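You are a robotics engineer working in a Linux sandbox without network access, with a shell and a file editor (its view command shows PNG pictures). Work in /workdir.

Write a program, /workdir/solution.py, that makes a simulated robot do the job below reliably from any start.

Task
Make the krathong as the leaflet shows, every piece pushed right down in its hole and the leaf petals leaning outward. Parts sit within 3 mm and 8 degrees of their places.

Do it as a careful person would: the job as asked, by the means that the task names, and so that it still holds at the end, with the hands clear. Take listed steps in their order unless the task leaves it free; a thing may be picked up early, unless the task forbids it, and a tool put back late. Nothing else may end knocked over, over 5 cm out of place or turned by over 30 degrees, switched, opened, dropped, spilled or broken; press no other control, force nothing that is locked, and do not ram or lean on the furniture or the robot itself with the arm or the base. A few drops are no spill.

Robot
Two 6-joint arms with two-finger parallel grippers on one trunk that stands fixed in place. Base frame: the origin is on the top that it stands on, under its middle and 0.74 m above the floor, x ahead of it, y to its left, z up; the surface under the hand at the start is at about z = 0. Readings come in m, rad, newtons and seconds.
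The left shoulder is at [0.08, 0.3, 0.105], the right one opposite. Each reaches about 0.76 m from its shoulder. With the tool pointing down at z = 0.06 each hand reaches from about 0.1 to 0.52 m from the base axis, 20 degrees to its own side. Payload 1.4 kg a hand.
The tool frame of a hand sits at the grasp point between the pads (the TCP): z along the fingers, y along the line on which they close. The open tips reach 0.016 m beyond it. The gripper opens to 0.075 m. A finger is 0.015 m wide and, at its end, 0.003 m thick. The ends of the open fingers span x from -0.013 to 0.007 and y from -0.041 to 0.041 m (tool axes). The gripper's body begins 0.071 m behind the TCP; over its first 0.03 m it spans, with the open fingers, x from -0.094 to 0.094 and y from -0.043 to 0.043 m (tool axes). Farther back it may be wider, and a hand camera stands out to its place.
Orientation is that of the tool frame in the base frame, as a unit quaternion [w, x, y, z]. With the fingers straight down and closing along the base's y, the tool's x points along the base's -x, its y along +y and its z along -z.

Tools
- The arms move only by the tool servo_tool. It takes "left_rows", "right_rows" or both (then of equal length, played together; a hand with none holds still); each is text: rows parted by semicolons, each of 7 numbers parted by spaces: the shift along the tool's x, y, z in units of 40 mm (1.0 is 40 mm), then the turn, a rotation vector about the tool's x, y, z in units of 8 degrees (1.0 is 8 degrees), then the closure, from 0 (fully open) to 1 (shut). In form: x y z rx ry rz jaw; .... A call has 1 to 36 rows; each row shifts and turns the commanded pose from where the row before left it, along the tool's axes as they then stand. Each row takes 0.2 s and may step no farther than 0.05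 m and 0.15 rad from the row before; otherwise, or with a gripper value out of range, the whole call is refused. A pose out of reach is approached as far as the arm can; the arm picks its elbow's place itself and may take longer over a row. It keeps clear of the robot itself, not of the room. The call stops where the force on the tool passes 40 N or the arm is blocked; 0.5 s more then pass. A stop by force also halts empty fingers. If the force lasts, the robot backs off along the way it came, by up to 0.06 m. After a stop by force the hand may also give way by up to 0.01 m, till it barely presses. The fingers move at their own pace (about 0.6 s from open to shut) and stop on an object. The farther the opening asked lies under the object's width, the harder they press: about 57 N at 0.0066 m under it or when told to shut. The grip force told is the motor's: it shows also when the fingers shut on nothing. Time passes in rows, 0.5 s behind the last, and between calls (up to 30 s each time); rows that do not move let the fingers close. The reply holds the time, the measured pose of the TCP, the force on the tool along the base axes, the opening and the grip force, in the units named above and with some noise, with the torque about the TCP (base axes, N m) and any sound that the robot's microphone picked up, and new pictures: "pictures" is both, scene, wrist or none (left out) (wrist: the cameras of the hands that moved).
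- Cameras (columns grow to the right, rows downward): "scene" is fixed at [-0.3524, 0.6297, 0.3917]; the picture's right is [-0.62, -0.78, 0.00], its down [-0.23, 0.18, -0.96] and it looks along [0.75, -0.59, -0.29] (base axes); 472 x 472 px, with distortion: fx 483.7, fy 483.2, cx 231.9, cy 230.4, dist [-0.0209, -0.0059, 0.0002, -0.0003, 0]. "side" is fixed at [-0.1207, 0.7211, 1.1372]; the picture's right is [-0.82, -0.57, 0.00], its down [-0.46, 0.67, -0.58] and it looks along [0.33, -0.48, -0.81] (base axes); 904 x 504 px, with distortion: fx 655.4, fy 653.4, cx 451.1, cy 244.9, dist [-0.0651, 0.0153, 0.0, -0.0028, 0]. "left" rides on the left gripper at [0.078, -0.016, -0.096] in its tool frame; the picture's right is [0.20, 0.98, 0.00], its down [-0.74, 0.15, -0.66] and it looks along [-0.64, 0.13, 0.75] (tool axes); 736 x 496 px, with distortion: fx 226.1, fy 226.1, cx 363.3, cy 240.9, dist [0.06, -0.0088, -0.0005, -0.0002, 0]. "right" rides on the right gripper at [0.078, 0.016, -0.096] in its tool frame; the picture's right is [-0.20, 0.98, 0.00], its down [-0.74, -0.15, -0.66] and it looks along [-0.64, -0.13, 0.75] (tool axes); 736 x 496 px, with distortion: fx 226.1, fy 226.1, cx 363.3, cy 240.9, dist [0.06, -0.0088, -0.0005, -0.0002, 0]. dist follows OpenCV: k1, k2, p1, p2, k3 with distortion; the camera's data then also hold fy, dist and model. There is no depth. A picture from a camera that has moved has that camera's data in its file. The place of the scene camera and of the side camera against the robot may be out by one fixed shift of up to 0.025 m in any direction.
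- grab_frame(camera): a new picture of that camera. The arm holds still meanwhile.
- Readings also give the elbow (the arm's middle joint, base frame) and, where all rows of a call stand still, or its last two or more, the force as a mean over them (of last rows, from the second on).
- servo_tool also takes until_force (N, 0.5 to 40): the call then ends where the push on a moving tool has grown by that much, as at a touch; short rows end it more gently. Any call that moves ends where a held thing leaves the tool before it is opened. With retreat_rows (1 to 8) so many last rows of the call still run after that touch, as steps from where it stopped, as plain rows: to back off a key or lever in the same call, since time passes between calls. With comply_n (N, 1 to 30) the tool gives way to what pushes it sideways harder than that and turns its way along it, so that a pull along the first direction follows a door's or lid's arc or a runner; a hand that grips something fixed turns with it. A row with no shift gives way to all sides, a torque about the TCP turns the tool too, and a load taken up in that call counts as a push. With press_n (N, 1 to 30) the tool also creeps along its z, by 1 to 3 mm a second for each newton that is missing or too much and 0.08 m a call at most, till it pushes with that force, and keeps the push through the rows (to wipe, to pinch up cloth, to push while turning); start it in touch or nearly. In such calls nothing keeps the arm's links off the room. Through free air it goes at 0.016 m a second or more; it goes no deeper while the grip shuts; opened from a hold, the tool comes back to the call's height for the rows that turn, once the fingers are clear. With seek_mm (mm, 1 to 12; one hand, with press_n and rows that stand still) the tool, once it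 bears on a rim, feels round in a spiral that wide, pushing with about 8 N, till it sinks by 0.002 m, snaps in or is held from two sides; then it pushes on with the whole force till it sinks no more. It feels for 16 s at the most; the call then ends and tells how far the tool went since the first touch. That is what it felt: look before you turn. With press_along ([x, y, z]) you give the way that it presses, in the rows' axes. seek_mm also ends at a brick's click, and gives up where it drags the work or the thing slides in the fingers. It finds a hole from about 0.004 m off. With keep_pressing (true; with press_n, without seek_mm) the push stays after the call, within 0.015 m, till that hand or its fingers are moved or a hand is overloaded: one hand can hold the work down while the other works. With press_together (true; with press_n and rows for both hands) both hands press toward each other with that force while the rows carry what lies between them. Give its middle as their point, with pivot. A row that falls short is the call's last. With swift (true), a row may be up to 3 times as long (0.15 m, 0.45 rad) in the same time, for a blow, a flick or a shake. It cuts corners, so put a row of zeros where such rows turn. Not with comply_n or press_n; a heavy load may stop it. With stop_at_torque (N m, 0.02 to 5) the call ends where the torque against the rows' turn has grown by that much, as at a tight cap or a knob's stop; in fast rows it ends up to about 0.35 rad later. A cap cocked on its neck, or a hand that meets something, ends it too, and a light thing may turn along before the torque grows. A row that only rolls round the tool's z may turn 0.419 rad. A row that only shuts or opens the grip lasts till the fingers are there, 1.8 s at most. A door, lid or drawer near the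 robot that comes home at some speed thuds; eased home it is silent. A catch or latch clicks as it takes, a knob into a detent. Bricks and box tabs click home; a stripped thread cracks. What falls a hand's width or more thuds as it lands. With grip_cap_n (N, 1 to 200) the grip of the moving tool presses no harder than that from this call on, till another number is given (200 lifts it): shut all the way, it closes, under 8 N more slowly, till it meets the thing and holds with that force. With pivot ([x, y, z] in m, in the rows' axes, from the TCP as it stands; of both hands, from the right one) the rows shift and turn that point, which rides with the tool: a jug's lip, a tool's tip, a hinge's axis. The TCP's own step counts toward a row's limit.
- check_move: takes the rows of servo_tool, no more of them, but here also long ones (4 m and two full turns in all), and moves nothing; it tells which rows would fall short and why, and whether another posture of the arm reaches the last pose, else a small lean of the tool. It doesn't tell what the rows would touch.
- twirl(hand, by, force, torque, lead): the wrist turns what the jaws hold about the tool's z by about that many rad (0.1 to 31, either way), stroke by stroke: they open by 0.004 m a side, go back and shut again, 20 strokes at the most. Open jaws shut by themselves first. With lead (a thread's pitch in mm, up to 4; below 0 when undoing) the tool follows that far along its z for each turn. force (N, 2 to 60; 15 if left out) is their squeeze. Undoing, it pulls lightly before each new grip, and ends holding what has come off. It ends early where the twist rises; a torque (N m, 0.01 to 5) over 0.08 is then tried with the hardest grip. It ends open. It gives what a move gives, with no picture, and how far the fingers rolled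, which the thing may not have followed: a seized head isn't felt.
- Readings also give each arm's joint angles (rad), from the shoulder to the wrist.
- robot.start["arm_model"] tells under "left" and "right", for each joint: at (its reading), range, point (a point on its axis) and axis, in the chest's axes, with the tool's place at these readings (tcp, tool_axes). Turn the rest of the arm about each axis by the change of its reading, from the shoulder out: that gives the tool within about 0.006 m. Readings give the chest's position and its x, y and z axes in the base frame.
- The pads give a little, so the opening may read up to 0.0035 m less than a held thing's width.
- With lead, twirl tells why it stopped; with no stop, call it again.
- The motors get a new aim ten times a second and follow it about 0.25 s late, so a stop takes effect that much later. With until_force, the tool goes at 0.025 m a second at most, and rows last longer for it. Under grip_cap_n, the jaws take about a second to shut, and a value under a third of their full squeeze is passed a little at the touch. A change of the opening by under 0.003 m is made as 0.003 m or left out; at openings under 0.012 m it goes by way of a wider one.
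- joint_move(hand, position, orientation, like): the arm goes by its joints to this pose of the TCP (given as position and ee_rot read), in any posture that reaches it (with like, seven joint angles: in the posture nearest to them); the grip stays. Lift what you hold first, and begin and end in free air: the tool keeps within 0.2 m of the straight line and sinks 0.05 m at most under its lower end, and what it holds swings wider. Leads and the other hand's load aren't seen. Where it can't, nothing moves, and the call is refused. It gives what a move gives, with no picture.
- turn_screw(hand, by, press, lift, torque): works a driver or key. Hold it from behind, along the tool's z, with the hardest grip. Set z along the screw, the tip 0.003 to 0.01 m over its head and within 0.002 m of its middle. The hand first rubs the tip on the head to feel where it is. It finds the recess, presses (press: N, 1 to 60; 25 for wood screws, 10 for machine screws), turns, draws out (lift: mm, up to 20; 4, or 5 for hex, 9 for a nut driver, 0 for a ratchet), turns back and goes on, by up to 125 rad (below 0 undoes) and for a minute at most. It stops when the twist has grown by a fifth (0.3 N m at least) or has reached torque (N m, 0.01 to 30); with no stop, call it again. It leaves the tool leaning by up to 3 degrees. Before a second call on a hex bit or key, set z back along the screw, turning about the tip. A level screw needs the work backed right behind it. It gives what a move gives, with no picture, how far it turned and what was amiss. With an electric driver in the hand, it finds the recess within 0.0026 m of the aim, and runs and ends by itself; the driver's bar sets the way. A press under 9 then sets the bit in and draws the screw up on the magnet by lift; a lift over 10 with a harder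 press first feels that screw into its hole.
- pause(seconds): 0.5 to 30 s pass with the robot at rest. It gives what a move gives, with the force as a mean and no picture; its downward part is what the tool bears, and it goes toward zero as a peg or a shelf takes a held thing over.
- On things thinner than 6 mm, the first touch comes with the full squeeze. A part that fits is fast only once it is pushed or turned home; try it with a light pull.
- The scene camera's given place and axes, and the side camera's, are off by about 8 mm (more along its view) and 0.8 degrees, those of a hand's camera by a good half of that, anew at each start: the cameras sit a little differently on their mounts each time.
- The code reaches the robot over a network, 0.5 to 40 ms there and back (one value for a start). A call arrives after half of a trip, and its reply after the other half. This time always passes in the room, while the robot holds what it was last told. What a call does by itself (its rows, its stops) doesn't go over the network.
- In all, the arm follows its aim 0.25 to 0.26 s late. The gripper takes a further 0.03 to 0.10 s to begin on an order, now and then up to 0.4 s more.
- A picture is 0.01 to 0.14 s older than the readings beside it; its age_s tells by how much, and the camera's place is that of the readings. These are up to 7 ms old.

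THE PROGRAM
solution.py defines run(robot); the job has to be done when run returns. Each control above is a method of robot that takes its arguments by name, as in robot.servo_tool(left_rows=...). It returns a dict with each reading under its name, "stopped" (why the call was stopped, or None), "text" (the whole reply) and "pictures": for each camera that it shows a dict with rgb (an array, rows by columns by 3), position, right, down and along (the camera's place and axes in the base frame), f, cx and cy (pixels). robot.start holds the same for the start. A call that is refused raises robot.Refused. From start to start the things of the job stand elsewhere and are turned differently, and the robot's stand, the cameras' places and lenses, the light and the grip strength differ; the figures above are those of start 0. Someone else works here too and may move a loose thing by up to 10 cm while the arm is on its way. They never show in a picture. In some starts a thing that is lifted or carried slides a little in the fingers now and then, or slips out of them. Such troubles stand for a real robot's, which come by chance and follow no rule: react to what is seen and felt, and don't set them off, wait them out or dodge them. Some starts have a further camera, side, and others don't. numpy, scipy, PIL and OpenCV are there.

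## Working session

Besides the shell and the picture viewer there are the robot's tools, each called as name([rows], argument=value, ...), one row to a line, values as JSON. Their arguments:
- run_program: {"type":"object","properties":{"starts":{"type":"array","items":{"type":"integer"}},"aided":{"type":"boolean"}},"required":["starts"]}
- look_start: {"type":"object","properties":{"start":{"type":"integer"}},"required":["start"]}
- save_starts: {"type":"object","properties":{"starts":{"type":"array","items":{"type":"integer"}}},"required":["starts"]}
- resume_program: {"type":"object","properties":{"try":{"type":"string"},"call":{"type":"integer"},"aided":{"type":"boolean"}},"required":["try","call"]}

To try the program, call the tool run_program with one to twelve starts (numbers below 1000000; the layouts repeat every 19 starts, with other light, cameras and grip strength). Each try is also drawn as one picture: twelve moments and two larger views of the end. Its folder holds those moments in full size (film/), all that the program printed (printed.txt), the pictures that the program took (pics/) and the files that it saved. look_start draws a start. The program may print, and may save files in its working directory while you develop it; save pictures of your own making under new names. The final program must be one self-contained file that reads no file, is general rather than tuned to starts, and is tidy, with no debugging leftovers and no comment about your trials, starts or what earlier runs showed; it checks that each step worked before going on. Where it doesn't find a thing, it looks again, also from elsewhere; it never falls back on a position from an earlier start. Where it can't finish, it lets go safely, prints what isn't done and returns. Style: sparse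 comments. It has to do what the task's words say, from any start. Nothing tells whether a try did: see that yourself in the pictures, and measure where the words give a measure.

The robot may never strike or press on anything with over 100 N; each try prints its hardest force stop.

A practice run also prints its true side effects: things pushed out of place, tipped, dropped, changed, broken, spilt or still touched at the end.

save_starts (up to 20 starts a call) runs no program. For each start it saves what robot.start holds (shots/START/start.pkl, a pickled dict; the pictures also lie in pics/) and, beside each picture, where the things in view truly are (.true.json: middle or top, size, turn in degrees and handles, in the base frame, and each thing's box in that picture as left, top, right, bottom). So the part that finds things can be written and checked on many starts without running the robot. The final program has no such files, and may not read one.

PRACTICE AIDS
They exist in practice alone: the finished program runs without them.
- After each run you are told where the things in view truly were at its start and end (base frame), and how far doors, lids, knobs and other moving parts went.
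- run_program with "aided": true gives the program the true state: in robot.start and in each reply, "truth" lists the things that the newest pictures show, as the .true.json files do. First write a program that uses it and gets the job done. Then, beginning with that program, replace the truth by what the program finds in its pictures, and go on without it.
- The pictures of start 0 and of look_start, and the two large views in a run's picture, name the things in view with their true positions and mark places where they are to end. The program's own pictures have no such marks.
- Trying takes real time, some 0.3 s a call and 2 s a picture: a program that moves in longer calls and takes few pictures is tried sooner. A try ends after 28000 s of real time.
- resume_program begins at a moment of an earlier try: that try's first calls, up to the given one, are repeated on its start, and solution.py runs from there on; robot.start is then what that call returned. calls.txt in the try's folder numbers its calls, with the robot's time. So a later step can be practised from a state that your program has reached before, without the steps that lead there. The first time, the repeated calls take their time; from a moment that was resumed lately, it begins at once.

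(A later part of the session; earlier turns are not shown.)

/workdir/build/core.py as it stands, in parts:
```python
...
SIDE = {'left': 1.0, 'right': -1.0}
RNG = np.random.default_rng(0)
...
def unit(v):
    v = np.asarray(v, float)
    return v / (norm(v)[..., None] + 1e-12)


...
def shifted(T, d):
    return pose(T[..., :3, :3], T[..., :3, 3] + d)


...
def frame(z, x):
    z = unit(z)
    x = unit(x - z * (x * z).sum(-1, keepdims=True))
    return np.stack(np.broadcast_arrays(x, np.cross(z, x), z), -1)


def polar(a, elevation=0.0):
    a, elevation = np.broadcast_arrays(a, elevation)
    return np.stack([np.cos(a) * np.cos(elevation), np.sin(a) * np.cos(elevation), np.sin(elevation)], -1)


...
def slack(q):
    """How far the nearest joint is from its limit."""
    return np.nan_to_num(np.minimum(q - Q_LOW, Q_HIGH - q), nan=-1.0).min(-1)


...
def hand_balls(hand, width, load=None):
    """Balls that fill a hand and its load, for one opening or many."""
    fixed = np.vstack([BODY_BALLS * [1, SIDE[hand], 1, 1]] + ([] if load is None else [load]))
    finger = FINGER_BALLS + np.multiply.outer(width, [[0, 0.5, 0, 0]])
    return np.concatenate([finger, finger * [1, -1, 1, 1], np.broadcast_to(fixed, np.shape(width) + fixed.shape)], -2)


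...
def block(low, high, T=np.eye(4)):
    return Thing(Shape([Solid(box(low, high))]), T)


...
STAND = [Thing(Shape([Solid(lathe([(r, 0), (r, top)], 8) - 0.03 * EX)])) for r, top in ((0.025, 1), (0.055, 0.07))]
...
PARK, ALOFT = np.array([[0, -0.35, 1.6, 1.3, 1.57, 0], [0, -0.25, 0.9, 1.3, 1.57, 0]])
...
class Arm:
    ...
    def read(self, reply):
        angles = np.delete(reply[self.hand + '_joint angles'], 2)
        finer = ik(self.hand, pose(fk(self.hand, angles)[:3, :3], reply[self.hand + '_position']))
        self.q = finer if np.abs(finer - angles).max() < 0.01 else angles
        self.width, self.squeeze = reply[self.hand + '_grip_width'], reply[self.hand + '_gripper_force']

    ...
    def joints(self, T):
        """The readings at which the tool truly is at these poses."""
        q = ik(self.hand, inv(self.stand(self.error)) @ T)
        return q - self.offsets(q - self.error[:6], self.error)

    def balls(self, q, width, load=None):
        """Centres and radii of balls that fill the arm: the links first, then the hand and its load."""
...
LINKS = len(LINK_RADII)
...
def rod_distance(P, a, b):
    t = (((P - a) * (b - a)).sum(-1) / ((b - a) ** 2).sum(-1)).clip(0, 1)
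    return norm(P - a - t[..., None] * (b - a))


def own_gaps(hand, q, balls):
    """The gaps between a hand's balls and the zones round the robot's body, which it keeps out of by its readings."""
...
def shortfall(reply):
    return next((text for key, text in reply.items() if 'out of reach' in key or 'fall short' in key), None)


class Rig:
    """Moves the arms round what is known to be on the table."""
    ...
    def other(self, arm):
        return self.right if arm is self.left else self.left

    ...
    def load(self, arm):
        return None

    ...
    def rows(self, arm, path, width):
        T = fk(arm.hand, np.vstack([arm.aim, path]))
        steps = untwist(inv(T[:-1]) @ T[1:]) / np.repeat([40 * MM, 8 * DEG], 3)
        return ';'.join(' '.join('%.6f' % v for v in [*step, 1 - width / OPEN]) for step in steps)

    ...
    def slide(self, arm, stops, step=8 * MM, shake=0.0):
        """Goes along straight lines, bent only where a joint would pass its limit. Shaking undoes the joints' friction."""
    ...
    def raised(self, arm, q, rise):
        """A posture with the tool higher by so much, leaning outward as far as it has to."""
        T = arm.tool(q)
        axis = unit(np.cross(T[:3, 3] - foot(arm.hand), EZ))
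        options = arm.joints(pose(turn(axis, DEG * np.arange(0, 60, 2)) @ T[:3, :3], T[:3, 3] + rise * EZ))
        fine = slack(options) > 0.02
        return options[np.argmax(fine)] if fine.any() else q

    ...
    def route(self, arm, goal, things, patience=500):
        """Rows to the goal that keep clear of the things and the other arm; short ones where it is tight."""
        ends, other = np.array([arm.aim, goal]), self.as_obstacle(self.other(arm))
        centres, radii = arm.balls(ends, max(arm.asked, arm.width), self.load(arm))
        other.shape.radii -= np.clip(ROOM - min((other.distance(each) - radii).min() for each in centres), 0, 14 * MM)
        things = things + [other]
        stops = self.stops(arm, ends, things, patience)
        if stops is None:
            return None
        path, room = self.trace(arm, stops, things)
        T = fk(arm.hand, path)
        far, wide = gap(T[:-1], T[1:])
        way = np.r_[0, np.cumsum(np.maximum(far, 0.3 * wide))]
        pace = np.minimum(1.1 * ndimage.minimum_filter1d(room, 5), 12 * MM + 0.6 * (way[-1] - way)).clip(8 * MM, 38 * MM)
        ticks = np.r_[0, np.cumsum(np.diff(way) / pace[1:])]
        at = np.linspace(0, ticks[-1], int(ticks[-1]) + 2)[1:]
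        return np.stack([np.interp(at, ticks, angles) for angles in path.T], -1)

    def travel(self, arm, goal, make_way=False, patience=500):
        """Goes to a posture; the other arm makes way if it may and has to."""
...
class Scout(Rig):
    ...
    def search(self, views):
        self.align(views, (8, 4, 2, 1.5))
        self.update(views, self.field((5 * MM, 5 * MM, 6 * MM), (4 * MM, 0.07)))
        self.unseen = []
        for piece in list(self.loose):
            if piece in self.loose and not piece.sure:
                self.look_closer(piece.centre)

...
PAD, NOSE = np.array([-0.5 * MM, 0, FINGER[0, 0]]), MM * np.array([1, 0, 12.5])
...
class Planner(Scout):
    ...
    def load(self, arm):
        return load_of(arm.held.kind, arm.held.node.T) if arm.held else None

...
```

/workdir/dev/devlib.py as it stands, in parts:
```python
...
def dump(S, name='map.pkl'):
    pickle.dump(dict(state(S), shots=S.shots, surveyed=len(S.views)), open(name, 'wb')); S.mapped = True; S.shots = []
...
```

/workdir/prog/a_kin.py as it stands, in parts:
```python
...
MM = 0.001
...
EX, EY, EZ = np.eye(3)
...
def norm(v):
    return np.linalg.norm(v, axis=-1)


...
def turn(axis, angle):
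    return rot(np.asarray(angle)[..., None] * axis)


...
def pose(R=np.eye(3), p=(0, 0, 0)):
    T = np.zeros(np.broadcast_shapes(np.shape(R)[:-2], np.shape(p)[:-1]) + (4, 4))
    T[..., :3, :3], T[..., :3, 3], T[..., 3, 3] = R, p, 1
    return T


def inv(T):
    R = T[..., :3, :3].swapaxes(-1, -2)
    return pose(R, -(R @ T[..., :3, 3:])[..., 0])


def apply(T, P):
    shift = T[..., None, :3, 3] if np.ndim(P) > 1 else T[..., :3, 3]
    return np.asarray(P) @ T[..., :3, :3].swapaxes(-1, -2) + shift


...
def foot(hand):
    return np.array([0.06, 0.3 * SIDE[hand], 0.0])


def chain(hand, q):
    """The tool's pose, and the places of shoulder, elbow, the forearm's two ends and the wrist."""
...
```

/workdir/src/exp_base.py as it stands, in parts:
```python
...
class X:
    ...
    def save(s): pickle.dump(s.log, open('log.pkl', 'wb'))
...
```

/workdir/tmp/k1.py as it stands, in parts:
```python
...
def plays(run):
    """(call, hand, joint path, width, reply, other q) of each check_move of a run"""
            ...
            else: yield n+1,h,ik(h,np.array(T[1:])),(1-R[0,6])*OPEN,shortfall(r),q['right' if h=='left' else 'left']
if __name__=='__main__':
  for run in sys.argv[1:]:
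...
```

```bash
cd /workdir && python3 - <<'E'
import glob,re
R=[]
for f in sorted(glob.glob('runs/046_start*/log.txt')+glob.glob('runs/036_start*/log.txt')):
    L=open(f).read().split('\n')
    for i,l in enumerate(L):
        m=re.search(r'== (pick \w+|shove) (\[.*?\]).*?(?:risk|cost) ([\d.]+)',l)
        if not m: continue
        nxt=next((x for x in L[i+1:] if '== ' in x or '!!' in x),'')
        out=nxt[nxt.index('SETBACK')+8:][:28] if 'SETBACK' in nxt else 'ok'
        if m[1]=='shove' or float(m[3])>1.9: R.append((m[1][:5],float(m[3]),f.split('/')[1][1:].replace('_start','s'),l.split()[0],m[2],out))
for r in sorted(R): print(*r)
E
python3 tmp/dg.py 046_start30 1570 1660 | cut -c1-1500; python3 tmp/dg.py 046_start26 1670 1810 | cut -c1-900
```

```text
pick  2.0 36s1 811 [0.2  0.4  0.02] ok
pick  2.0 36s14 314 [ 0.46 -0.27  0.03] ok
pick  2.0 46s21 1209 [0.14 0.27 0.  ] row 4 (row 4: the arm would 
pick  2.1 36s10 787 [0.51 0.38 0.02] ok
pick  2.1 36s3 951 [0.37 0.28 0.02] ok
pick  2.1 46s26 1365 [0.41 0.23 0.01] ok
pick  2.2 36s1 671 [0.36 0.46 0.02] ok
pick  2.2 36s14 722 [0.43 0.55 0.02] ok
pick  2.2 36s3 1077 [0.14 0.36 0.  ] row 12 (row 12: the arm woul
pick  2.2 46s21 1286 [0.14 0.27 0.  ] row 2 (row 2: the arm would 
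pick  2.3 46s21 1216 [0.24 0.04 0.02] ok
pick  2.3 46s26 1183 [0.49 0.16 0.02] ok
pick  2.5 46s23 1421 [0.13 0.36 0.01] row 3, 5, 6, 7, 8 (row 3: th
pick  2.6 36s3 1073 [0.14 0.36 0.  ] row 9 (row 9: the arm would 
pick  2.7 36s0 785 [0.2  0.26 0.01] ok
pick  2.7 46s21 1304 [0.14 0.27 0.  ] row 1, 2, 5, 6 (row 1: the a
pick  2.8 36s16 1114 [0.39 0.34 0.02] ok
pick  2.8 46s27 1469 [0.23 0.25 0.01] ok
pick  2.9 36s3 1075 [0.14 0.36 0.  ] row 3 (row 3: the arm would 
pick  2.9 46s23 1348 [0.26 0.24 0.01] something is in the way of t
pick  3.2 46s21 1324 [0.14 0.27 0.  ] row 6 (row 6: the arm would 
pick  3.3 46s23 1370 [0.26 0.24 0.01] the petal has left the finge
pick  3.3 46s26 1554 [0.53 0.26 0.  ] ok
pick  3.4 36s3 1079 [0.14 0.36 0.  ] row 1 (row 1: the arm would 
pick  3.4 46s21 1317 [0.14 0.27 0.  ] row 2, 3, 4 (row 2: the arm 
pick  3.4 46s23 1551 [0.13 0.36 0.01] row 3, 4, 5, 6, 7 (row 3: th
pick  3.4 46s26 1522 [0.53 0.26 0.01] the petal is not where it wa
pick  3.8 36s3 1085 [0.14 0.36 0.  ] row 33 (row 33: the arm woul
pick  3.9 36s3 1080 [0.14 0.36 0.  ] row 16 (row 16: the arm woul
pick  4.1 46s23 1470 [0.27 0.26 0.01] ok
pick  4.2 36s1 887 [0.47 0.3  0.02] ok
pick  4.2 46s23 1427 [0.27 0.24 0.01] the fingers missed the petal
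pick  4.2 46s23 1557 [0.13 0.36 0.01] row 3, 5 (row 3: the arm wou
pick  4.3 46s30 1634 [0.16 0.34 0.01] ok
pick  4.4 36s3 1082 [0.14 0.36 0.  ] row 4 (row 4: the arm would 
pick  5.5 36s14 1153 [0.32 0.12 0.04] the fingers missed the incen
pick  6.8 36s0 394 [ 0.47 -0.34  0.03] ok
shove 3.1 46s26 1724 [0.4  0.23 0.02] ok
shove 3.2 46s30 1576 [0.17 0.25 0.01] row 5 (row 5: the arm would 
shove 3.5 46s30 1574 [0.17 0.25 0.01] row 33 (row 33: the arm woul
shove 3.6 46s30 1586 [0.17 0.25 0.01] something is in the way of t
shove 3.7 36s1 1205 [0.29 0.03 0.06] something is in the way of t
shove 5.1 46s30 1416 [0.12 0.24 0.  ] ok
shove 6.4 36s1 1092 [0.39 0.29 0.02] ok
shove 15.9 46s26 1674 [0.4  0.21 0.02] ok
 |1574 shove [0.17 0.25 0.01] L to [0.16 0.11] c3.5 |1575 !! row 33 (row 33: the arm would meet the robots body; short by 0.003 m and 0.035 rad; no clear posture reache |1576 shove [0.17 0.25 0.01] L to [0.15 0.2 ] c3.2 |1585 !! row 5 (row 5: the arm would meet the robots body; short by 0.005 m and 0.017 rad; no clear posture reaches  |1586 shove [0.17 0.25 0.01] L to [0.16 0.43] c3.6 |1619 !! something is in the way of the left hand < shove settle |1633 closer [(pet, 0.80, 77)]
 |1634 pick pet [0.16 0.34 0.01] t77 L l-100 r4.3 c10.0 |1651 cl s55.1/0.2 s47.9/4.1 s47.9/3.6 |1655 upright pet L l-125 swing -100 c2.4 at [0.33 0.1 0.2 ]
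 |1674 shove [0.4 0.21 0.02] L to [0.41 0.2 ] c15.9 |1723 closer [(pet, 0.77, 107)] |1724 shove [0.4 0.23 0.02] L to [0.41 0.39] c3.1 |1775 closer [(pet, 0.79, 116)]
 |1776 pick pet [0.41 0.42 0.01] t116 L l-123 r0.6 c8.1 |1797 cl s55.0/0.0 s41.5/3.3 s41.5/2.8 |1801 upright pet L l-122 swing -100 c3.1 at [0.46 0.01 0.18]
```

```bash
cd /workdir/tmp && cat > k3.py <<'E'
from k1 import *
D=pickle.load(open('/workdir/runs/039_start2/guard.pkl','rb'));B=[]
for path,w,r in D:
    why=shortfall(r)
    if not why or 'body' not in why: continue
    row=int(re.search(r'row (\d+):',why)[1])-1
    if row>4: B.append((path[row-1],path[row],w,float(re.search(r'short by ([\d.]+)',why)[1])))
print(len(D),len(B));pickle.dump(B,open('bound.pkl','wb'))
from collections import defaultdict;G=defaultdict(list)
for a,b,w,s in B:
    H=hand_balls('left',w);g=own_gaps('left',np.array([a,b]),H);k=g[0].argmin();P=apply(fk('left',a),H[k,:3]);z=H[k,2]*1e3
    part='cam' if H[k,0]>.08 else 'motor' if H[k,3]>.03 else 'stick' if z<-100 else 'rail' if z<-75 else 'root' if z<-35 else 'finger'
    zone='plate' if P[2]<.075 else 'shoulder' if P[2]<.145 else 'upper'
    G[part,zone].append([g[0].min()*1e3,g[1].min()*1e3,s*1e3])
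for k in sorted(G): v=np.array(G[k]);print(k,len(v),'last ok',np.percentile(v[:,0],[5,25,50,75,95]).round(1),'first bad',np.percentile(v[:,1],[50,75,95]).round(1),'short',np.median(v[:,2]))
print([shortfall(r)[:150] for p,w,r in D[:40] if shortfall(r)][:3])
E
python3 k3.py
```

```text
900 497
('cam', 'plate') 41 last ok [-14.9  -4.   -0.9   3.1   7.9] first bad [-5.2 -1.   3. ] short 5.0
('cam', 'shoulder') 56 last ok [-19.7  -3.4  -0.8   1.3   4.7] first bad [-3.5 -1.   2.3] short 4.5
('cam', 'upper') 43 last ok [-37.8 -23.4  -2.    2.9  12.6] first bad [-4.5 -1.1 12.2] short 5.0
('finger', 'plate') 31 last ok [-21.9  -9.6   2.   13.5  29.9] first bad [-0.   9.7 25. ] short 6.0
('finger', 'shoulder') 28 last ok [-20.  -12.7  -0.3   6.7  18.6] first bad [-1.9  2.6 16.6] short 4.0
('finger', 'upper') 28 last ok [-39.5 -26.5 -16.3  -9.2  15. ] first bad [-18.5 -12.2  13.5] short 5.0
('motor', 'plate') 5 last ok [-4.1 -2.2  1.2  1.8  5.8] first bad [-5.4 -4.8 -1.7] short 5.0
('motor', 'shoulder') 12 last ok [-10.5   0.1   4.2   4.8   7.6] first bad [1.3 2.1 5.4] short 4.0
('motor', 'upper') 21 last ok [-15.5   0.2   2.   16.9  36.5] first bad [-0.3 13.2 35.3] short 6.0
('rail', 'plate') 13 last ok [-17.4  -5.   -4.2   3.   11.6] first bad [-3.7  0.5  9.2] short 5.0
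('rail', 'shoulder') 77 last ok [-5.4  0.3  8.4 16.1 21.3] first bad [ 5.2 12.3 18.5] short 5.0
('rail', 'upper') 24 last ok [-27.4 -14.1  -4.5  16.1  26.2] first bad [-7.4 12.1 25.1] short 5.0
('root', 'plate') 24 last ok [-18.1  -1.5   5.5   9.6  15.7] first bad [ 3.   5.9 12.3] short 5.0
('root', 'shoulder') 40 last ok [-17.5  -1.    3.2   9.2  15.1] first bad [-0.6  6.4 12.5] short 5.0
('root', 'upper') 30 last ok [-43.3 -19.6  -7.4  -2.8  12.4] first bad [-9.6 -6.9 10.4] short 5.0
('stick', 'shoulder') 16 last ok [-11.7  -4.1  -0.7   1.    3.3] first bad [-3.1 -1.4  1.4] short 5.5
('stick', 'upper') 8 last ok [-27.4 -25.3 -17.7 -13.2   5.5] first bad [-23.2 -16.6   3.4] short 4.0
["row 22, 23, 24, 25, 26, 27, 28, 29, 30, 31, 32, 33, 34, 35, 36 (row 22: the arm would meet the robot's body; short by 0.005 m and 0.017 rad; no clear ", "row 31, 32, 33, 34, 35, 36 (row 31: the arm would meet the robot's body; short by 0.005 m and 0.017 rad; no clear posture reaches the last pose from h", "row 15, 16, 17, 18, 19, 20, 21, 22, 23, 24, 25, 26, 27, 28, 29, 30, 31, 32, 33, 34, 35, 36 (row 15: the arm would meet the robot's body; short by 0.00"]
```

```bash
cd /workdir/tmp && sed -n '/^def chain/,/^def fk/p' ../prog/a_kin.py; grep -n "^def foot" -A3 ../prog/a_kin.py; cat > k4.py <<'E'
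from k1 import *
def data(files):
    Q,W,Y,G=[],[],[],[];n=0
    for f in files:
      for path,w,r in pickle.load(open(f,'rb')):
        why=shortfall(r);n+=1
        if why and 'body' not in why: row=int(re.search(r'row (\d+):',why)[1])-1;ks=[(row-2,1)] if row>6 else []
        elif why: row=int(re.search(r'row (\d+):',why)[1])-1;ks=[(row-1,1),(row,-1)] if row>4 else []
        else: ks=[(len(path)-1,1),(len(path)-6,1)]
        for k,y in ks: Q.append(path[k]);W.append(w);Y.append(y);G.append(n)
    return map(np.array,(Q,W,Y,G))
HAND=np.array([[-44,0,-100,35,-44,0,-180,35],[-86,-36,-79,15,-86,36,-79,15],[-6,-36,-79,15,-6,36,-79,15],[88,-18,-110,30,-5,1,-118,8],
               [2,2,13,3,-2,12,-60,12],[-3,2,12,3,-85,12,-62,12]],float)
BODY=np.array([[0,0,0,0,0,55,38],[16,-12,101,16,12,101,44],[5,0,41,-63,0,264,30],[0,0,0,-10,0,60,35],[-35,0,0,-35,0,900,38],[-10,0,0,-10,0,80,60]],float)
PLATE=np.array([61.5,33.5,102,30.])
X0=np.r_[HAND.ravel(),BODY.ravel(),PLATE];nh=HAND.size;nb=BODY.size
def frames(Q):
    tool,points=chain('left',Q);R1=turn(EZ,-Q[:,0]);F0=pose(p=foot('left')+0*points[:,0]);F1=pose(R1,foot('left')+0*points[:,0]);F2=pose(R1@turn(EY,Q[:,1]),points[:,0]);I=pose(p=0*points[:,0])
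    return [inv(F)@tool for F in (F0,F1,F2,I)]
def model(x,F,W,each=False):
    H=x[:nh].reshape(-1,2,4)*MM;B=x[nh:nh+nb].reshape(-1,7)*MM;pl=x[nh+nb:]*MM;s=np.linspace(0,1,6)[:,None]
    b=H[:,:1]*(1-s)+H[:,1:]*s;fix=b[:4].reshape(-1,4);fin=b[4:].reshape(-1,4)+W[:,None,None]*np.array([0,.5,0,0])
    b=np.concatenate([np.broadcast_to(fix,(len(W),)+fix.shape),fin,fin*[1,-1,1,1]],1);P=[apply(f,b[...,:3]) for f in F]
    z=[rod_distance(P[k],c[:3],c[3:6]+1e-9)-c[6] for k,c in zip((0,1,2,2,3,3),B)]
    p=np.abs(np.abs(P[3])-[pl[0],.3,0])-pl[1:];z.append(norm(p.clip(0))+p.max(-1).clip(None,0))
    g=(np.array(z)-b[...,3])*1e3
    return g if each else g.min((0,2))
if __name__=='__main__':
    Q,W,Y,G=data(sys.argv[1:]);test=G%5==0;F=frames(Q);Ft=[f[~test] for f in F];print(len(Q))
    old=np.array([own_gaps('left',q[None],hand_balls('left',w)).min()*1e3 for q,w in zip(Q,W)])
    def rep(g,t):
        for nm,k in(('train',~test),('test',test)): print(t,nm,'optimistic',np.percentile(g[k&(Y<0)],[50,75,90,95,99]).round(1),'pessimistic',np.percentile(-g[k&(Y>0)],[50,75,90,95,99]).round(1))
    rep(old,'old');x=X0
    for fs,reg in((6,.05),(2,.04)):
        x=optimize.least_squares(lambda x:np.r_[(-Y[~test]*model(x,Ft,W[~test])).clip(0),reg*(x-X0)],x,loss='soft_l1',f_scale=fs,max_nfev=25,diff_step=None,x_scale=10).x;rep(model(x,F,W),'new')
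    print(x[:nh].reshape(-1,8).round());print(x[nh:nh+nb].reshape(-1,7).round(),x[nh+nb:].round());np.save('guard.npy',x)
E
time python3 k4.py ../runs/039_start2/guard.pkl
```

```text
def chain(hand, q):
    """The tool's pose, and the places of shoulder, elbow, the forearm's two ends and the wrist."""
    s = SIDE[hand]
    R1 = turn(EZ, -s * q[..., 0])
    R3 = R1 @ turn(EY, q[..., 1] + q[..., 2] - np.pi / 2)
    R4 = R3 @ turn(EY, q[..., 3])
    R6 = R4 @ turn(EZ, s * (q[..., 4] - np.pi / 2)) @ turn(EX, -s * q[..., 5])
    shoulder = foot(hand) + R1 @ [SHOULDER_R, 0, SHOULDER_Z]
    elbow = shoulder + R1 @ turn(EY, q[..., 1]) @ [0, 0, UPPER]
    end = elbow + R3 @ [FORE, 0, FORE_UP]
    wrist = end + R4 @ [WRIST, 0, 0]
    tool = pose(R6 @ TOOL_AT_REST, wrist + R6 @ [HAND, 0, -CRANK])
    return tool, np.stack([shoulder, elbow, elbow + R3 @ [FORE_UP, 0, FORE_UP], end, wrist], -2)


def fk(hand, q):
128:def foot(hand):
129-    return np.array([0.06, 0.3 * SIDE[hand], 0.0])
130-
131-
1480
old train optimistic [-2.9  3.4 13.2 17.9 28.2] pessimistic [-0.8 11.6 22.6 28.1 41.5]
old test optimistic [-2.3  4.  10.1 13.9 25.3] pessimistic [-0.6  7.2 19.9 27.2 38.2]
new train optimistic [-0.9  1.8  5.2  8.5 20.2] pessimistic [-5.2 -0.4  2.4  4.7 10.4]
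new test optimistic [-0.   4.5  9.1 13.2 20.9] pessimistic [-6.2 -0.7  3.2  6.4 21.9]
new train optimistic [-1.   1.5  4.8  9.  22.7] pessimistic [-4.7 -0.6  2.   4.2 10. ]
new test optimistic [ 0.1  4.5  8.8 13.1 21.1] pessimistic [-6.9 -1.1  2.5  5.5 19.8]
[[ -38.  -26. -113.   17.  -60.   36. -236.   45.]
 [ -85.  -57.  -70.   17.  -77.   64.  -59.   11.]
 [ -12.  -44.  -57.   31.   -4.   44.  -61.   30.]
 [  89.  -19. -114.   18.    5.  -18. -146.  -25.]
 [  15.   17.   14.   -1.   -5.   12.  -58.   -1.]
 [  -3.   42.   30.   -4.  -88.   27.  -47.    2.]]
[[  -7.   -5.    0.    3.    2.   55.   33.]
 [   4.    1.  100.   11.   -3.   97.   48.]
 [  15.    0.   30.  -46.    1.  269.   28.]
 [  -5.   -2.   -3.   -5.    6.   47.   42.]
 [ -13.   12.    1. -132.  -20.  894.   10.]
 [  19.   -5.    8.  -29.   11.  120.   35.]] [ 76.  13. 104.  53.]
real	1m59.099s
user	1m44.313s
sys	0m14.886s
```

```bash
cd /workdir && cat > dev/guard2.py <<'E'
from devlib import *
from core import *
def run(robot):
    S=Rig(robot);out=[];t0=time.time()
    S.obstacles=lambda:STAND+[block((.1,-.7,0),(.7,.7,.1))]
    for a in S.arms: S.slide(a,a.tool(S.raised(a,a.q,.1)))
    for a in S.arms: S.travel(a,PARK)
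    def poses(arm,lo,hi,n=60000):
        P=RNG.uniform(lo,hi,(n,3));d=unit(-EZ+RNG.normal(0,.5,(n,3))*[1,1,0]);R=frame(d,RNG.normal(size=(n,3)));T=pose(R,P-R@PAD)
        out=unit((P-foot('left'))*[1,1,0]);A=shifted(T,.05*out);b,a=arm.joints(T),arm.joints(A);k=(slack(b)>.01)&(slack(a)>.01)
        a,b=a[k][:6000],b[k][:6000];c,r=arm.balls(b,.05);w=((c[:,LINKS-3]-foot(arm.hand))*polar(-SIDE[arm.hand]*b[:,0])).sum(1)
        k=((c[...,2]-r)[:,2:].min(1)>0)&(w>.05)
        if arm.hand=='left': g=own_gaps('left',b,hand_balls('left',.05)).min(1);k&=(g<8*MM)&(g>-30*MM)
        else: g=(norm(c-foot('left')-.09*EZ)-r).min(1)-.055;k&=(g<5*MM)&(g>-25*MM)
        print(arm.hand,k.sum());return a[k],b[k]
    def probe(arm,A,B,count):
        for n in range(count):
            k=n%len(A);a,b=A[k],B[k];width=RNG.choice([.026,.056,.056])
            path=np.vstack([[arm.aim+(a-arm.aim)*s for s in (.25,.5,.75)],a+(b-a)*np.linspace(0,1,33)[:,None]])
            try: r=robot.check_move(**{arm.hand+'_rows':S.rows(arm,path,width)})
            except robot.Refused as e: continue
            out.append((path,width,{k:v for k,v in r.items() if k not in ('text','pictures')},arm.hand,S.other(arm).q))
        pickle.dump(out,open('guard.pkl','wb'));print(time.time()-t0)
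    probe(S.left,*poses(S.left,(.03,.14,0),(.24,.46,.05)),1100)
    A,B=poses(S.right,(.02,.16,0),(.2,.32,.03))
    probe(S.right,A,B,130);S.travel(S.left,ALOFT);probe(S.right,A[::-1],B[::-1],130)
E
./mk.sh dev/guard2.py
```

```text
v31131509
```

run_program(starts=[2])

```text
start 2: the program ran to its end; ended at 56 s after 1370 calls; force stops 0; side effects: none; picture: runs/047_start2/film.png
truly, at the start (base frame, m): krathong base middle [0.357, -0.113, 0.02], turned 82.0 degrees; marigold flower middle [0.472, -0.661, 0.019], turned 8.0 degrees; marigold flower middle [0.193, -0.48, 0.023], turned 39.0 degrees; marigold flower middle [0.183, -0.411, 0.023], turned -55.0 degrees; globe amaranth flower middle [0.343, -0.278, 0.031], turned 127.0 degrees; globe amaranth flower middle [0.288, -0.289, 0.031], turned -99.0 degrees; globe amaranth flower middle [0.318, -0.415, 0.031], turned 135.0 degrees; folded leaf petal middle [0.155, 0.261, 0.004], turned 23.0 degrees; folded leaf petal middle [0.18, 0.191, 0.006], turned -2.0 degrees; folded leaf petal middle [0.254, 0.04, 0.014], turned 120.0 degrees; folded leaf petal middle [0.3, 0.255, 0.027], turned 101.0 degrees; folded leaf petal middle [0.362, 0.195, 0.056], turned -90.0 degrees; folded leaf petal middle [0.386, 0.032, 0.012], turned -47.0 degrees; folded leaf petal middle [0.385, 0.269, 0.027], turned 92.0 degrees; folded leaf petal middle [0.447, 0.195, 0.056], turned -90.0 degrees; folded leaf petal middle [0.472, 0.07, 0.028], turned -98.0 degrees
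truly, at the end (base frame, m): krathong base middle [0.357, -0.113, 0.02], turned 82.0 degrees; marigold flower middle [0.472, -0.661, 0.019], turned 8.0 degrees; marigold flower middle [0.193, -0.48, 0.023], turned 39.0 degrees; marigold flower middle [0.183, -0.411, 0.023], turned -55.0 degrees; globe amaranth flower middle [0.343, -0.278, 0.031], turned 127.0 degrees; globe amaranth flower middle [0.288, -0.289, 0.031], turned -99.0 degrees; globe amaranth flower middle [0.318, -0.415, 0.031], turned 135.0 degrees; folded leaf petal middle [0.155, 0.261, 0.004], turned 23.0 degrees; folded leaf petal middle [0.18, 0.191, 0.006], turned -2.0 degrees; folded leaf petal middle [0.254, 0.04, 0.014], turned 120.0 degrees; folded leaf petal middle [0.3, 0.255, 0.027], turned 101.0 degrees; folded leaf petal middle [0.362, 0.195, 0.056], turned -90.0 degrees; folded leaf petal middle [0.386, 0.032, 0.012], turned -47.0 degrees; folded leaf petal middle [0.385, 0.269, 0.027], turned 92.0 degrees; folded leaf petal middle [0.447, 0.195, 0.056], turned -90.0 degrees; folded leaf petal middle [0.472, 0.07, 0.028], turned -98.0 degrees
left 1789
269.74584007263184
right 997
308.02848625183105
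342.0005006790161
```

```bash
cd /workdir/tmp; cat > k5.py <<'E'
from k1 import *
from collections import Counter
def data(files):
    Q,W,Y,G,QO=[],[],[],[],[];n=0;why_=Counter()
    for f in files:
      for path,w,r,*more in pickle.load(open(f,'rb')):
        why=shortfall(r);n+=1;right=bool(more) and more[0]=='right';kind=why and re.search(r'row \d+: ([^;]*)',why)[1];why_[right,kind]+=1
        if why: row=int(re.search(r'row (\d+):',why)[1])-1
        if why and ('other arm' if right else 'body') not in kind: ks=[(row-2,1)] if row>6 else []
        elif why: ks=[(row-1,1),(row,-1)] if row>4 else []
        else: ks=[(len(path)-1,1)]
        for k,y in ks: Q.append(path[k]);W.append(w);Y.append(y);G.append(n);QO.append(more[1] if right else path[k]*np.nan)
    print(why_);return map(np.array,(Q,W,Y,G,QO))
# hand chains: ends (x,y,z,r); the last two ride on the fingers
HAND=np.array([[-44,0,-100,30,-44,0,-200,35],[-86,-55,-72,13,-86,55,-72,13],[-10,-50,-68,22,-10,50,-68,22],[88,-18,-112,20,60,-12,-116,8],
               [2,2,13,3,-2,12,-60,8],[-3,2,12,3,-85,12,-62,8]],float)
BODY=np.array([[0,0,0,0,0,55,34],[10,-10,101,10,10,101,44],[10,0,41,-50,0,264,28],[0,0,0,-10,0,60,38]],float)
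PLATE=np.array([65,25,102,40.,0]);X0=np.r_[HAND.ravel(),BODY.ravel(),PLATE];nh=HAND.size;nb=BODY.size
def frames(Q,QO):
    right=np.isfinite(QO[:,0]);L=np.where(right[:,None],QO,Q);tool=np.where(right[:,None,None],fk('right',Q)@np.diag([1,-1,1,1]),fk('left',Q));points=chain('left',L)[1];R1=turn(EZ,-L[:,0])
    F0=pose(p=foot('left')+0*points[:,0]);F1=pose(R1,foot('left')+0*points[:,0]);F2=pose(R1@turn(EY,L[:,1]),points[:,0])
    return [inv(F)@tool for F in (F0,F1,F2)]+[right]
def model(x,F,W,each=False):
    H=x[:nh].reshape(-1,2,4)*MM;B=x[nh:nh+nb].reshape(-1,7)*MM;pl=x[nh+nb:]*MM;s=np.linspace(0,1,6)[:,None]
    b=H[:,:1]*(1-s)+H[:,1:]*s;fix=b[:4].reshape(-1,4);fin=b[4:].reshape(-1,4)+W[:,None,None]*np.array([0,.5,0,0])
    b=np.float32(np.concatenate([np.broadcast_to(fix,(len(W),)+fix.shape),fin,fin*[1,-1,1,1]],1));P=[b[...,:3]@np.float32(f[:,:3,:3].swapaxes(1,2))+np.float32(f[:,None,:3,3]) for f in F[:3]]
    def rod(P,c): a=np.float32(c[:3]);d=np.float32(c[3:6]-c[:3]+1e-9);R=P-a;t=(R@d/(d@d)).clip(0,1);R=R-t[...,None]*d;return np.sqrt(np.einsum('...i,...i',R,R))-c[6]
    z=[rod(P[k],c) for k,c in zip((0,1,2,2),B)]
    p=np.abs(P[0]-[pl[0]-.06,0,0])-pl[1:4];z.append(norm(p.clip(0))+p.max(-1).clip(None,0))
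    g=(np.array(z)-b[...,3]-(F[3]*pl[4])[:,None])*1e3
    return g if each else g.min((0,2))
if __name__=='__main__':
    Q,W,Y,G,QO=data(sys.argv[1:]);test=G%6==0;F=frames(Q,QO);Ft=[f[~test] for f in F];print(len(Q));right=F[3]
    old=np.array([own_gaps('left',q[None],hand_balls('left',w)).min()*1e3 for q,w in zip(Q,W)])
    def rep(g,t):
        for nm,k in(('train',~test&~right),('test',test&~right),('other',right)): print(t,nm,(k&(Y<0)).sum(),'optimistic',np.percentile(g[k&(Y<0)],[50,75,90,95,99]).round(1),'pessimistic',np.percentile(-g[k&(Y>0)],[50,75,90,95,99]).round(1))
    rep(old,'old');x=X0
    def res(x): return np.r_[(-Y[~test]*model(x,Ft,W[~test])).clip(0),.06*(x-X0)]
    def jac(x): r=res(x);return np.transpose([(res(x+.3*e)-r)/.3 for e in np.eye(len(x))])
    for fs in(5,1.5):
        x=optimize.least_squares(res,x,jac,loss='soft_l1',f_scale=fs,max_nfev=25,x_scale=10).x;rep(model(x,F,W),'new')
    print(x[:nh].reshape(-1,8).round());print(x[nh:nh+nb].reshape(-1,7).round(),x[nh+nb:].round());np.save('guard.npy',x)
E
time python3 k5.py ../runs/047_start2/guard.pkl
```

```text
Counter({(False, "the arm would meet the robot's body"): 980, (True, "the arm would meet the robot's body"): 170, (False, None): 120, (True, 'the arm would meet the other arm'): 88, (True, None): 2})
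1730
old train 578 optimistic [ 3.4  8.8 15.4 17.8 25.5] pessimistic [-4.2  1.5  4.5  5.9 12.7]
old test 122 optimistic [ 2.5  7.2 14.  17.  24. ] pessimistic [-3.5  2.1  4.4  4.9  5.9]
old other 81 optimistic [18.4 27.5 41.7 46.6 56.4] pessimistic [-14.3  -5.   -0.2   2.4  13.7]
new train 578 optimistic [-0.5  1.3  3.6  6.8 10.8] pessimistic [-0.8  1.   3.   4.4  9.1]
new test 122 optimistic [-0.5  1.6  5.8  7.7 10.6] pessimistic [-1.   1.1  3.4  5.2  9.3]
new other 81 optimistic [-0.4  1.2  3.2  4.7  6.8] pessimistic [-1.3  0.3  2.   2.8  3.7]
new train 578 optimistic [-0.6  1.2  3.7  7.  11.4] pessimistic [-0.9  0.7  2.8  4.3  8.7]
new test 122 optimistic [-0.6  1.8  5.9  8.  10.9] pessimistic [-0.9  0.9  3.5  4.7  9.3]
new other 81 optimistic [-0.3  1.1  3.3  4.8  6.8] pessimistic [-1.5  0.2  1.8  2.7  3.9]
[[ -46.   -0. -101.   14.  -45.    0. -201.   16.]
 [ -78.  -52.  -62.    0.  -74.   57.  -62.   -3.]
 [  -7.  -48.  -55.    5.   -7.   52.  -58.    1.]
 [  87.  -19. -111.    0.   70.  -13. -122.   -2.]
 [   7.   18.   17.  -14.   -5.   22.  -73.   -2.]
 [  -3.    9.    3.   -8.  -90.   27.  -60.   -7.]]
[[ -0.  -0.   0.  -0.  -0.  55.  34.]
 [ 13. -14. 102.  12.  11. 104.  56.]
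 [ 13.  -1.  26. -55. -32. 261.  49.]
 [ -3.  -2.  -4.  -4.   6.  40.  61.]] [ 64.  43. 119.  70.  -1.]
real	0m44.925s
user	0m38.078s
sys	0m6.947s
```

```bash
cd /workdir/tmp && python3 - <<'E'
s=open('k5.py').read()
s=s.replace("('other arm' if right else 'body') not in kind","'meet' not in kind")
s=s.replace("B=x[nh:nh+nb].reshape(-1,7)*MM;","B=x[nh:nh+nb].reshape(-1,7)*MM;B[:,1]=-B[:,4];B[[0,2,3],1]=B[[0,2,3],4]=0;")
s=s.replace("    g=(np.array(z)","    Pw=P[0]+np.float32(foot('left'));z+=[norm((Pw+35*MM*EX)[...,:2])-40*MM,rod(Pw,np.array([-10,0,0,-10,0,80,62])*MM)]\n    g=(np.array(z)")
s=s.replace("Y[~test]*model(x,Ft,W[~test])).clip(0)","Y[~test]*model(x,Ft,W[~test])).clip(0)*np.where(G[~test]>1360,np.where(Y[~test]<0,.5,.25),1)")
s=s.replace("(('train',~test&~right),('test',test&~right),('other',right))","(('train',~test&~right&(G<=1360)),('test',test&~right&(G<=1360)),('other',right),('general',G>1360))")
s=s.replace("rep(old,'old');x=X0","""x=np.load('guard.npy');x[:nh].reshape(-1,4)[:,3]+=15;x[nh:nh+nb].reshape(-1,7)[:,6]-=15;x[nh+nb+1:-1]-=15;X0=x.copy()""")
open('k6.py','w').write(s.replace("np.save('guard.npy'","np.save('guard2.npy'").replace('max_nfev=25','max_nfev=30'))
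E
time python3 k6.py ../runs/047_start2/guard.pkl ../runs/039_start2/guard.pkl
```

```text
Counter({(False, "the arm would meet the robot's body"): 1617, (False, None): 355, (True, "the arm would meet the robot's body"): 170, (True, 'the arm would meet the other arm'): 88, (False, 'the arm would meet the other arm'): 27, (True, None): 2, (False, 'joint 4 at its end (1 is at the shoulder)'): 1})
3065
new train 578 optimistic [-0.7  1.4  3.9  6.4 10.2] pessimistic [-0.7  1.3  3.5  4.8  9. ]
new test 122 optimistic [-0.7  1.9  5.3  6.8  8.8] pessimistic [-0.8  1.1  2.7  4.7 10.2]
new other 141 optimistic [-0.4  1.4  3.7  5.1  7.9] pessimistic [-0.4  1.5  3.1  4.5  6.9]
new general 513 optimistic [-1.4  2.2  6.1 10.4 22.9] pessimistic [-1.5  3.4 12.2 16.3 28.1]
new train 578 optimistic [-0.7  1.3  4.   6.5 11. ] pessimistic [-0.8  1.1  3.4  4.7  9. ]
new test 122 optimistic [-0.6  1.9  5.6  6.7  8.6] pessimistic [-0.8  1.1  3.4  4.9  9.8]
new other 141 optimistic [-0.4  1.7  3.9  6.4  8.1] pessimistic [-0.5  1.3  3.   5.   7.4]
new general 513 optimistic [-1.1  2.3  7.  11.5 22.9] pessimistic [-1.7  2.8 10.2 14.3 26.4]
[[ -35.  -42.  -41.   -2.  -74.   34. -244.   11.]
 [ -81.  -51.  -67.   -3.  -74.   58.  -64.   -7.]
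 [  -8.  -48.  -57.    1.   -9.   51.  -60.   -1.]
 [  84.  -19. -113.   -2.   71.   -5. -119.  -14.]
 [   7.   18.   17.  -18.   -5.   22.  -76.   -7.]
 [  -3.    9.    3.  -13.  -90.   27.  -60.  -11.]]
[[ -0.  -0.   0.  -0.  -0.  55.  19.]
 [ 13. -14. 104.   5.   7. 103.  66.]
 [ -0.  -1.  64. 290. -32. 384.  17.]
 [  2.  -2.  -5.   5.   6.  40.  60.]] [ 64.  48. 124.  76.   0.]
real	2m31.373s
user	2m8.180s
sys	0m23.312s
```

```bash
cd /workdir/tmp && cat > k7.py <<'E'
from k6 import *
Q,W,Y,G,QO=data(['../runs/047_start2/guard.pkl']);k=~np.isfinite(QO[:,0]);Q,W,Y=Q[k],W[k],Y[k]
for nm,w in(('asked',W),('open',0*W+.075),('half',0*W+.04)):
    g=own_gaps('left',Q,hand_balls('left',w)).min(1)*1e3
    for ww in(.026,.056): print(nm,ww,np.percentile(g[(Y<0)&(W==ww)],[5,25,50,75,95]).round(1))
E
python3 k7.py | tail -6
```

```text
asked 0.026 [-7.6 -3.2  9.4 15.6 22.9]
asked 0.056 [-6.1 -3.   2.5  5.5 11.3]
open 0.026 [-6.4 -4.4 -2.4  0.7  6.2]
open 0.056 [-7.1 -4.8 -2.8  0.2  5.9]
half 0.026 [-7.5 -3.   7.  11.6 18.8]
half 0.056 [-6.3 -2.6  6.2 10.9 16.9]
```

```bash
cd /workdir/tmp && cat > k8.py <<'E'
from k1 import *
def other(h,Q):
    o='right' if h=='left' else 'left';B=hand_balls(h,OPEN);P=apply(fk(h,Q),B[:,:3]);return (norm(P-foot(o)-MM*np.array([16,0,101]))-.052-B[:,3]+8*MM*(B[:,3]>.02)).min(1)
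for run in sys.argv[1:]:
    ok=[];bad=[]
    for n,h,Q,w,why,qo in plays(run):
        g=np.minimum(own_gaps(h,Q,hand_balls(h,OPEN)).min(1),other(h,Q))*1e3
        if why: bad.append('%.1f'%g[int(re.search(r'row (\d+):',why)[1])-1])
        else: ok.append((round(np.nanmin(g),1),int(w*1e3)))
    print(run,'bad',bad,'ok',*['%.1f/%d'%o for o in sorted(ok)[:8]])
D=pickle.load(open('../runs/047_start2/guard.pkl','rb'));v=[]
for path,w,r,h,qo in D:
    why=shortfall(r)
    if h=='right' and why:
        row=int(re.search(r'row (\d+):',why)[1])-1
        if row>4: v.append(min(own_gaps(h,path[row][None],hand_balls(h,OPEN)).min(),other(h,path[row][None])[0]))
print(np.percentile(v,[5,25,50,75,95])*1e3)
E
python3 k8.py 046_start2{1,3,5,6,7} 046_start30
```

```text
046_start21 bad ['-8.9', '-12.0', '1.7', '-3.8', '5.1'] ok -12.4/55 -7.7/55 -6.6/55 -5.3/55 -3.1/55 -2.7/55 -2.6/55 -2.0/55
046_start23 bad ['5.3', '0.4', '4.0', '1.2'] ok 4.0/59 4.1/55 4.6/59 5.5/59 7.1/57 7.5/58 7.7/55 8.1/57
046_start25 bad [] ok -0.4/58 0.1/62 0.5/55 1.5/58 1.5/62 2.4/40 3.7/58 4.7/35
046_start26 bad [] ok 5.3/55 5.4/15 7.7/56 9.9/42 10.8/42 11.6/75 12.7/56 13.2/56
046_start27 bad ['21.7'] ok 1.4/45 3.5/45 6.6/54 6.9/45 8.3/45 8.3/45 11.4/54 12.3/54
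046_start30 bad ['0.2', '-15.0'] ok -14.8/26 -13.9/26 -13.8/26 -13.0/26 -11.6/26 -11.2/26 -10.9/26 -10.5/26
[-6.26 -2.35  0.26  3.98  7.61]
```

```bash
cd /workdir/tmp && cat > k9.py <<'E'
from k6 import *
Q,W,Y,G,QO=data(['../runs/047_start2/guard.pkl','../runs/039_start2/guard.pkl']);F=frames(Q,QO);near=G<=1360
B=hand_balls('left',OPEN);P=[apply(f,B[:,:3]) for f in F[:3]];Pw=P[0]+foot('left');z=B[:,2]
grp=np.select([B[:,0]>.08,B[:,3]>.03,z<-.1,z<-.075,z<-.035],range(5),5)
trunk=np.minimum(norm((Pw+35*MM*EX)[...,:2])-40*MM,rod_distance(Pw,-.01*EX,.08*EZ-.01*EX)-62*MM)
X0=np.array([16,101,52, 5,41,-63,264,40, 1.5,33.5,102,58, -8,-8,0,0,0,0.])
def zones(x,P):
    x=x*MM;p=np.abs(P[0]-[x[8],0,0])-x[9:12]
    return np.min([norm(P[1]-[x[0],0,x[1]])-x[2],rod_distance(P[2],np.array([x[3],0,x[4]]),np.array([x[5],0,x[6]]))-x[7],norm(p.clip(0))+p.max(-1).clip(None,0)],0)
k=np.argsort(np.minimum(zones(X0,P),trunk)-B[:,3],1)[:,:50];i=np.arange(len(Q))[:,None];P=[p[i,k] for p in P];trunk=trunk[i,k]
def m(x): return (np.minimum(zones(x,P),trunk)-B[k,3]-x[12:][grp[k]]*MM).min(1)*1e3
def rep(g):
    for nm,s in(('own',near&~F[3]),('other',F[3]),('general',~near)): print(nm,'optimistic',np.percentile(g[s&(Y<0)],[50,75,90,95,99]).round(1),'pessimistic',np.percentile(-g[s&(Y>0)],[50,75,90,95,99]).round(1))
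rep(m(X0));x=optimize.least_squares(lambda x:np.r_[(-Y*m(x)).clip(0)*np.where(near,1,.6),.1*(x-X0)],X0,loss='soft_l1',f_scale=3,x_scale=10,max_nfev=30).x;rep(m(x));print(x.round(1))
E
time python3 k9.py | tail -7
```

```text
own optimistic [-2.6  0.4  4.1  6.   8.4] pessimistic [0.9 3.3 4.7 5.5 7.5]
other optimistic [-0.2  3.3  6.2  6.6 11.3] pessimistic [-1.   1.6  3.8  5.7 11.3]
general optimistic [ -3.4  -0.2   4.1  16.7 157.7] pessimistic [ 0.8 13.2 23.7 29.9 44.7]
own optimistic [-0.8  1.4  3.6  4.9  7.3] pessimistic [-0.7  1.3  3.6  5.1  7.2]
other optimistic [ 0.   2.   4.2  5.4 11.1] pessimistic [-1.4  0.7  3.   3.7  7.5]
general optimistic [ -0.3   2.8   9.2  29.1 172.1] pessimistic [-2.8  0.4  4.5 11.2 23.4]
[  9.4  98.9  76.2   2.9  33.  -63.2 263.9  62.1   3.2  50.4 125.1  75.  -30.1 -22.4 -25.9 -22.8 -20.1 -20.2]
real	0m6.659s
user	0m6.759s
sys	0m0.104s
```

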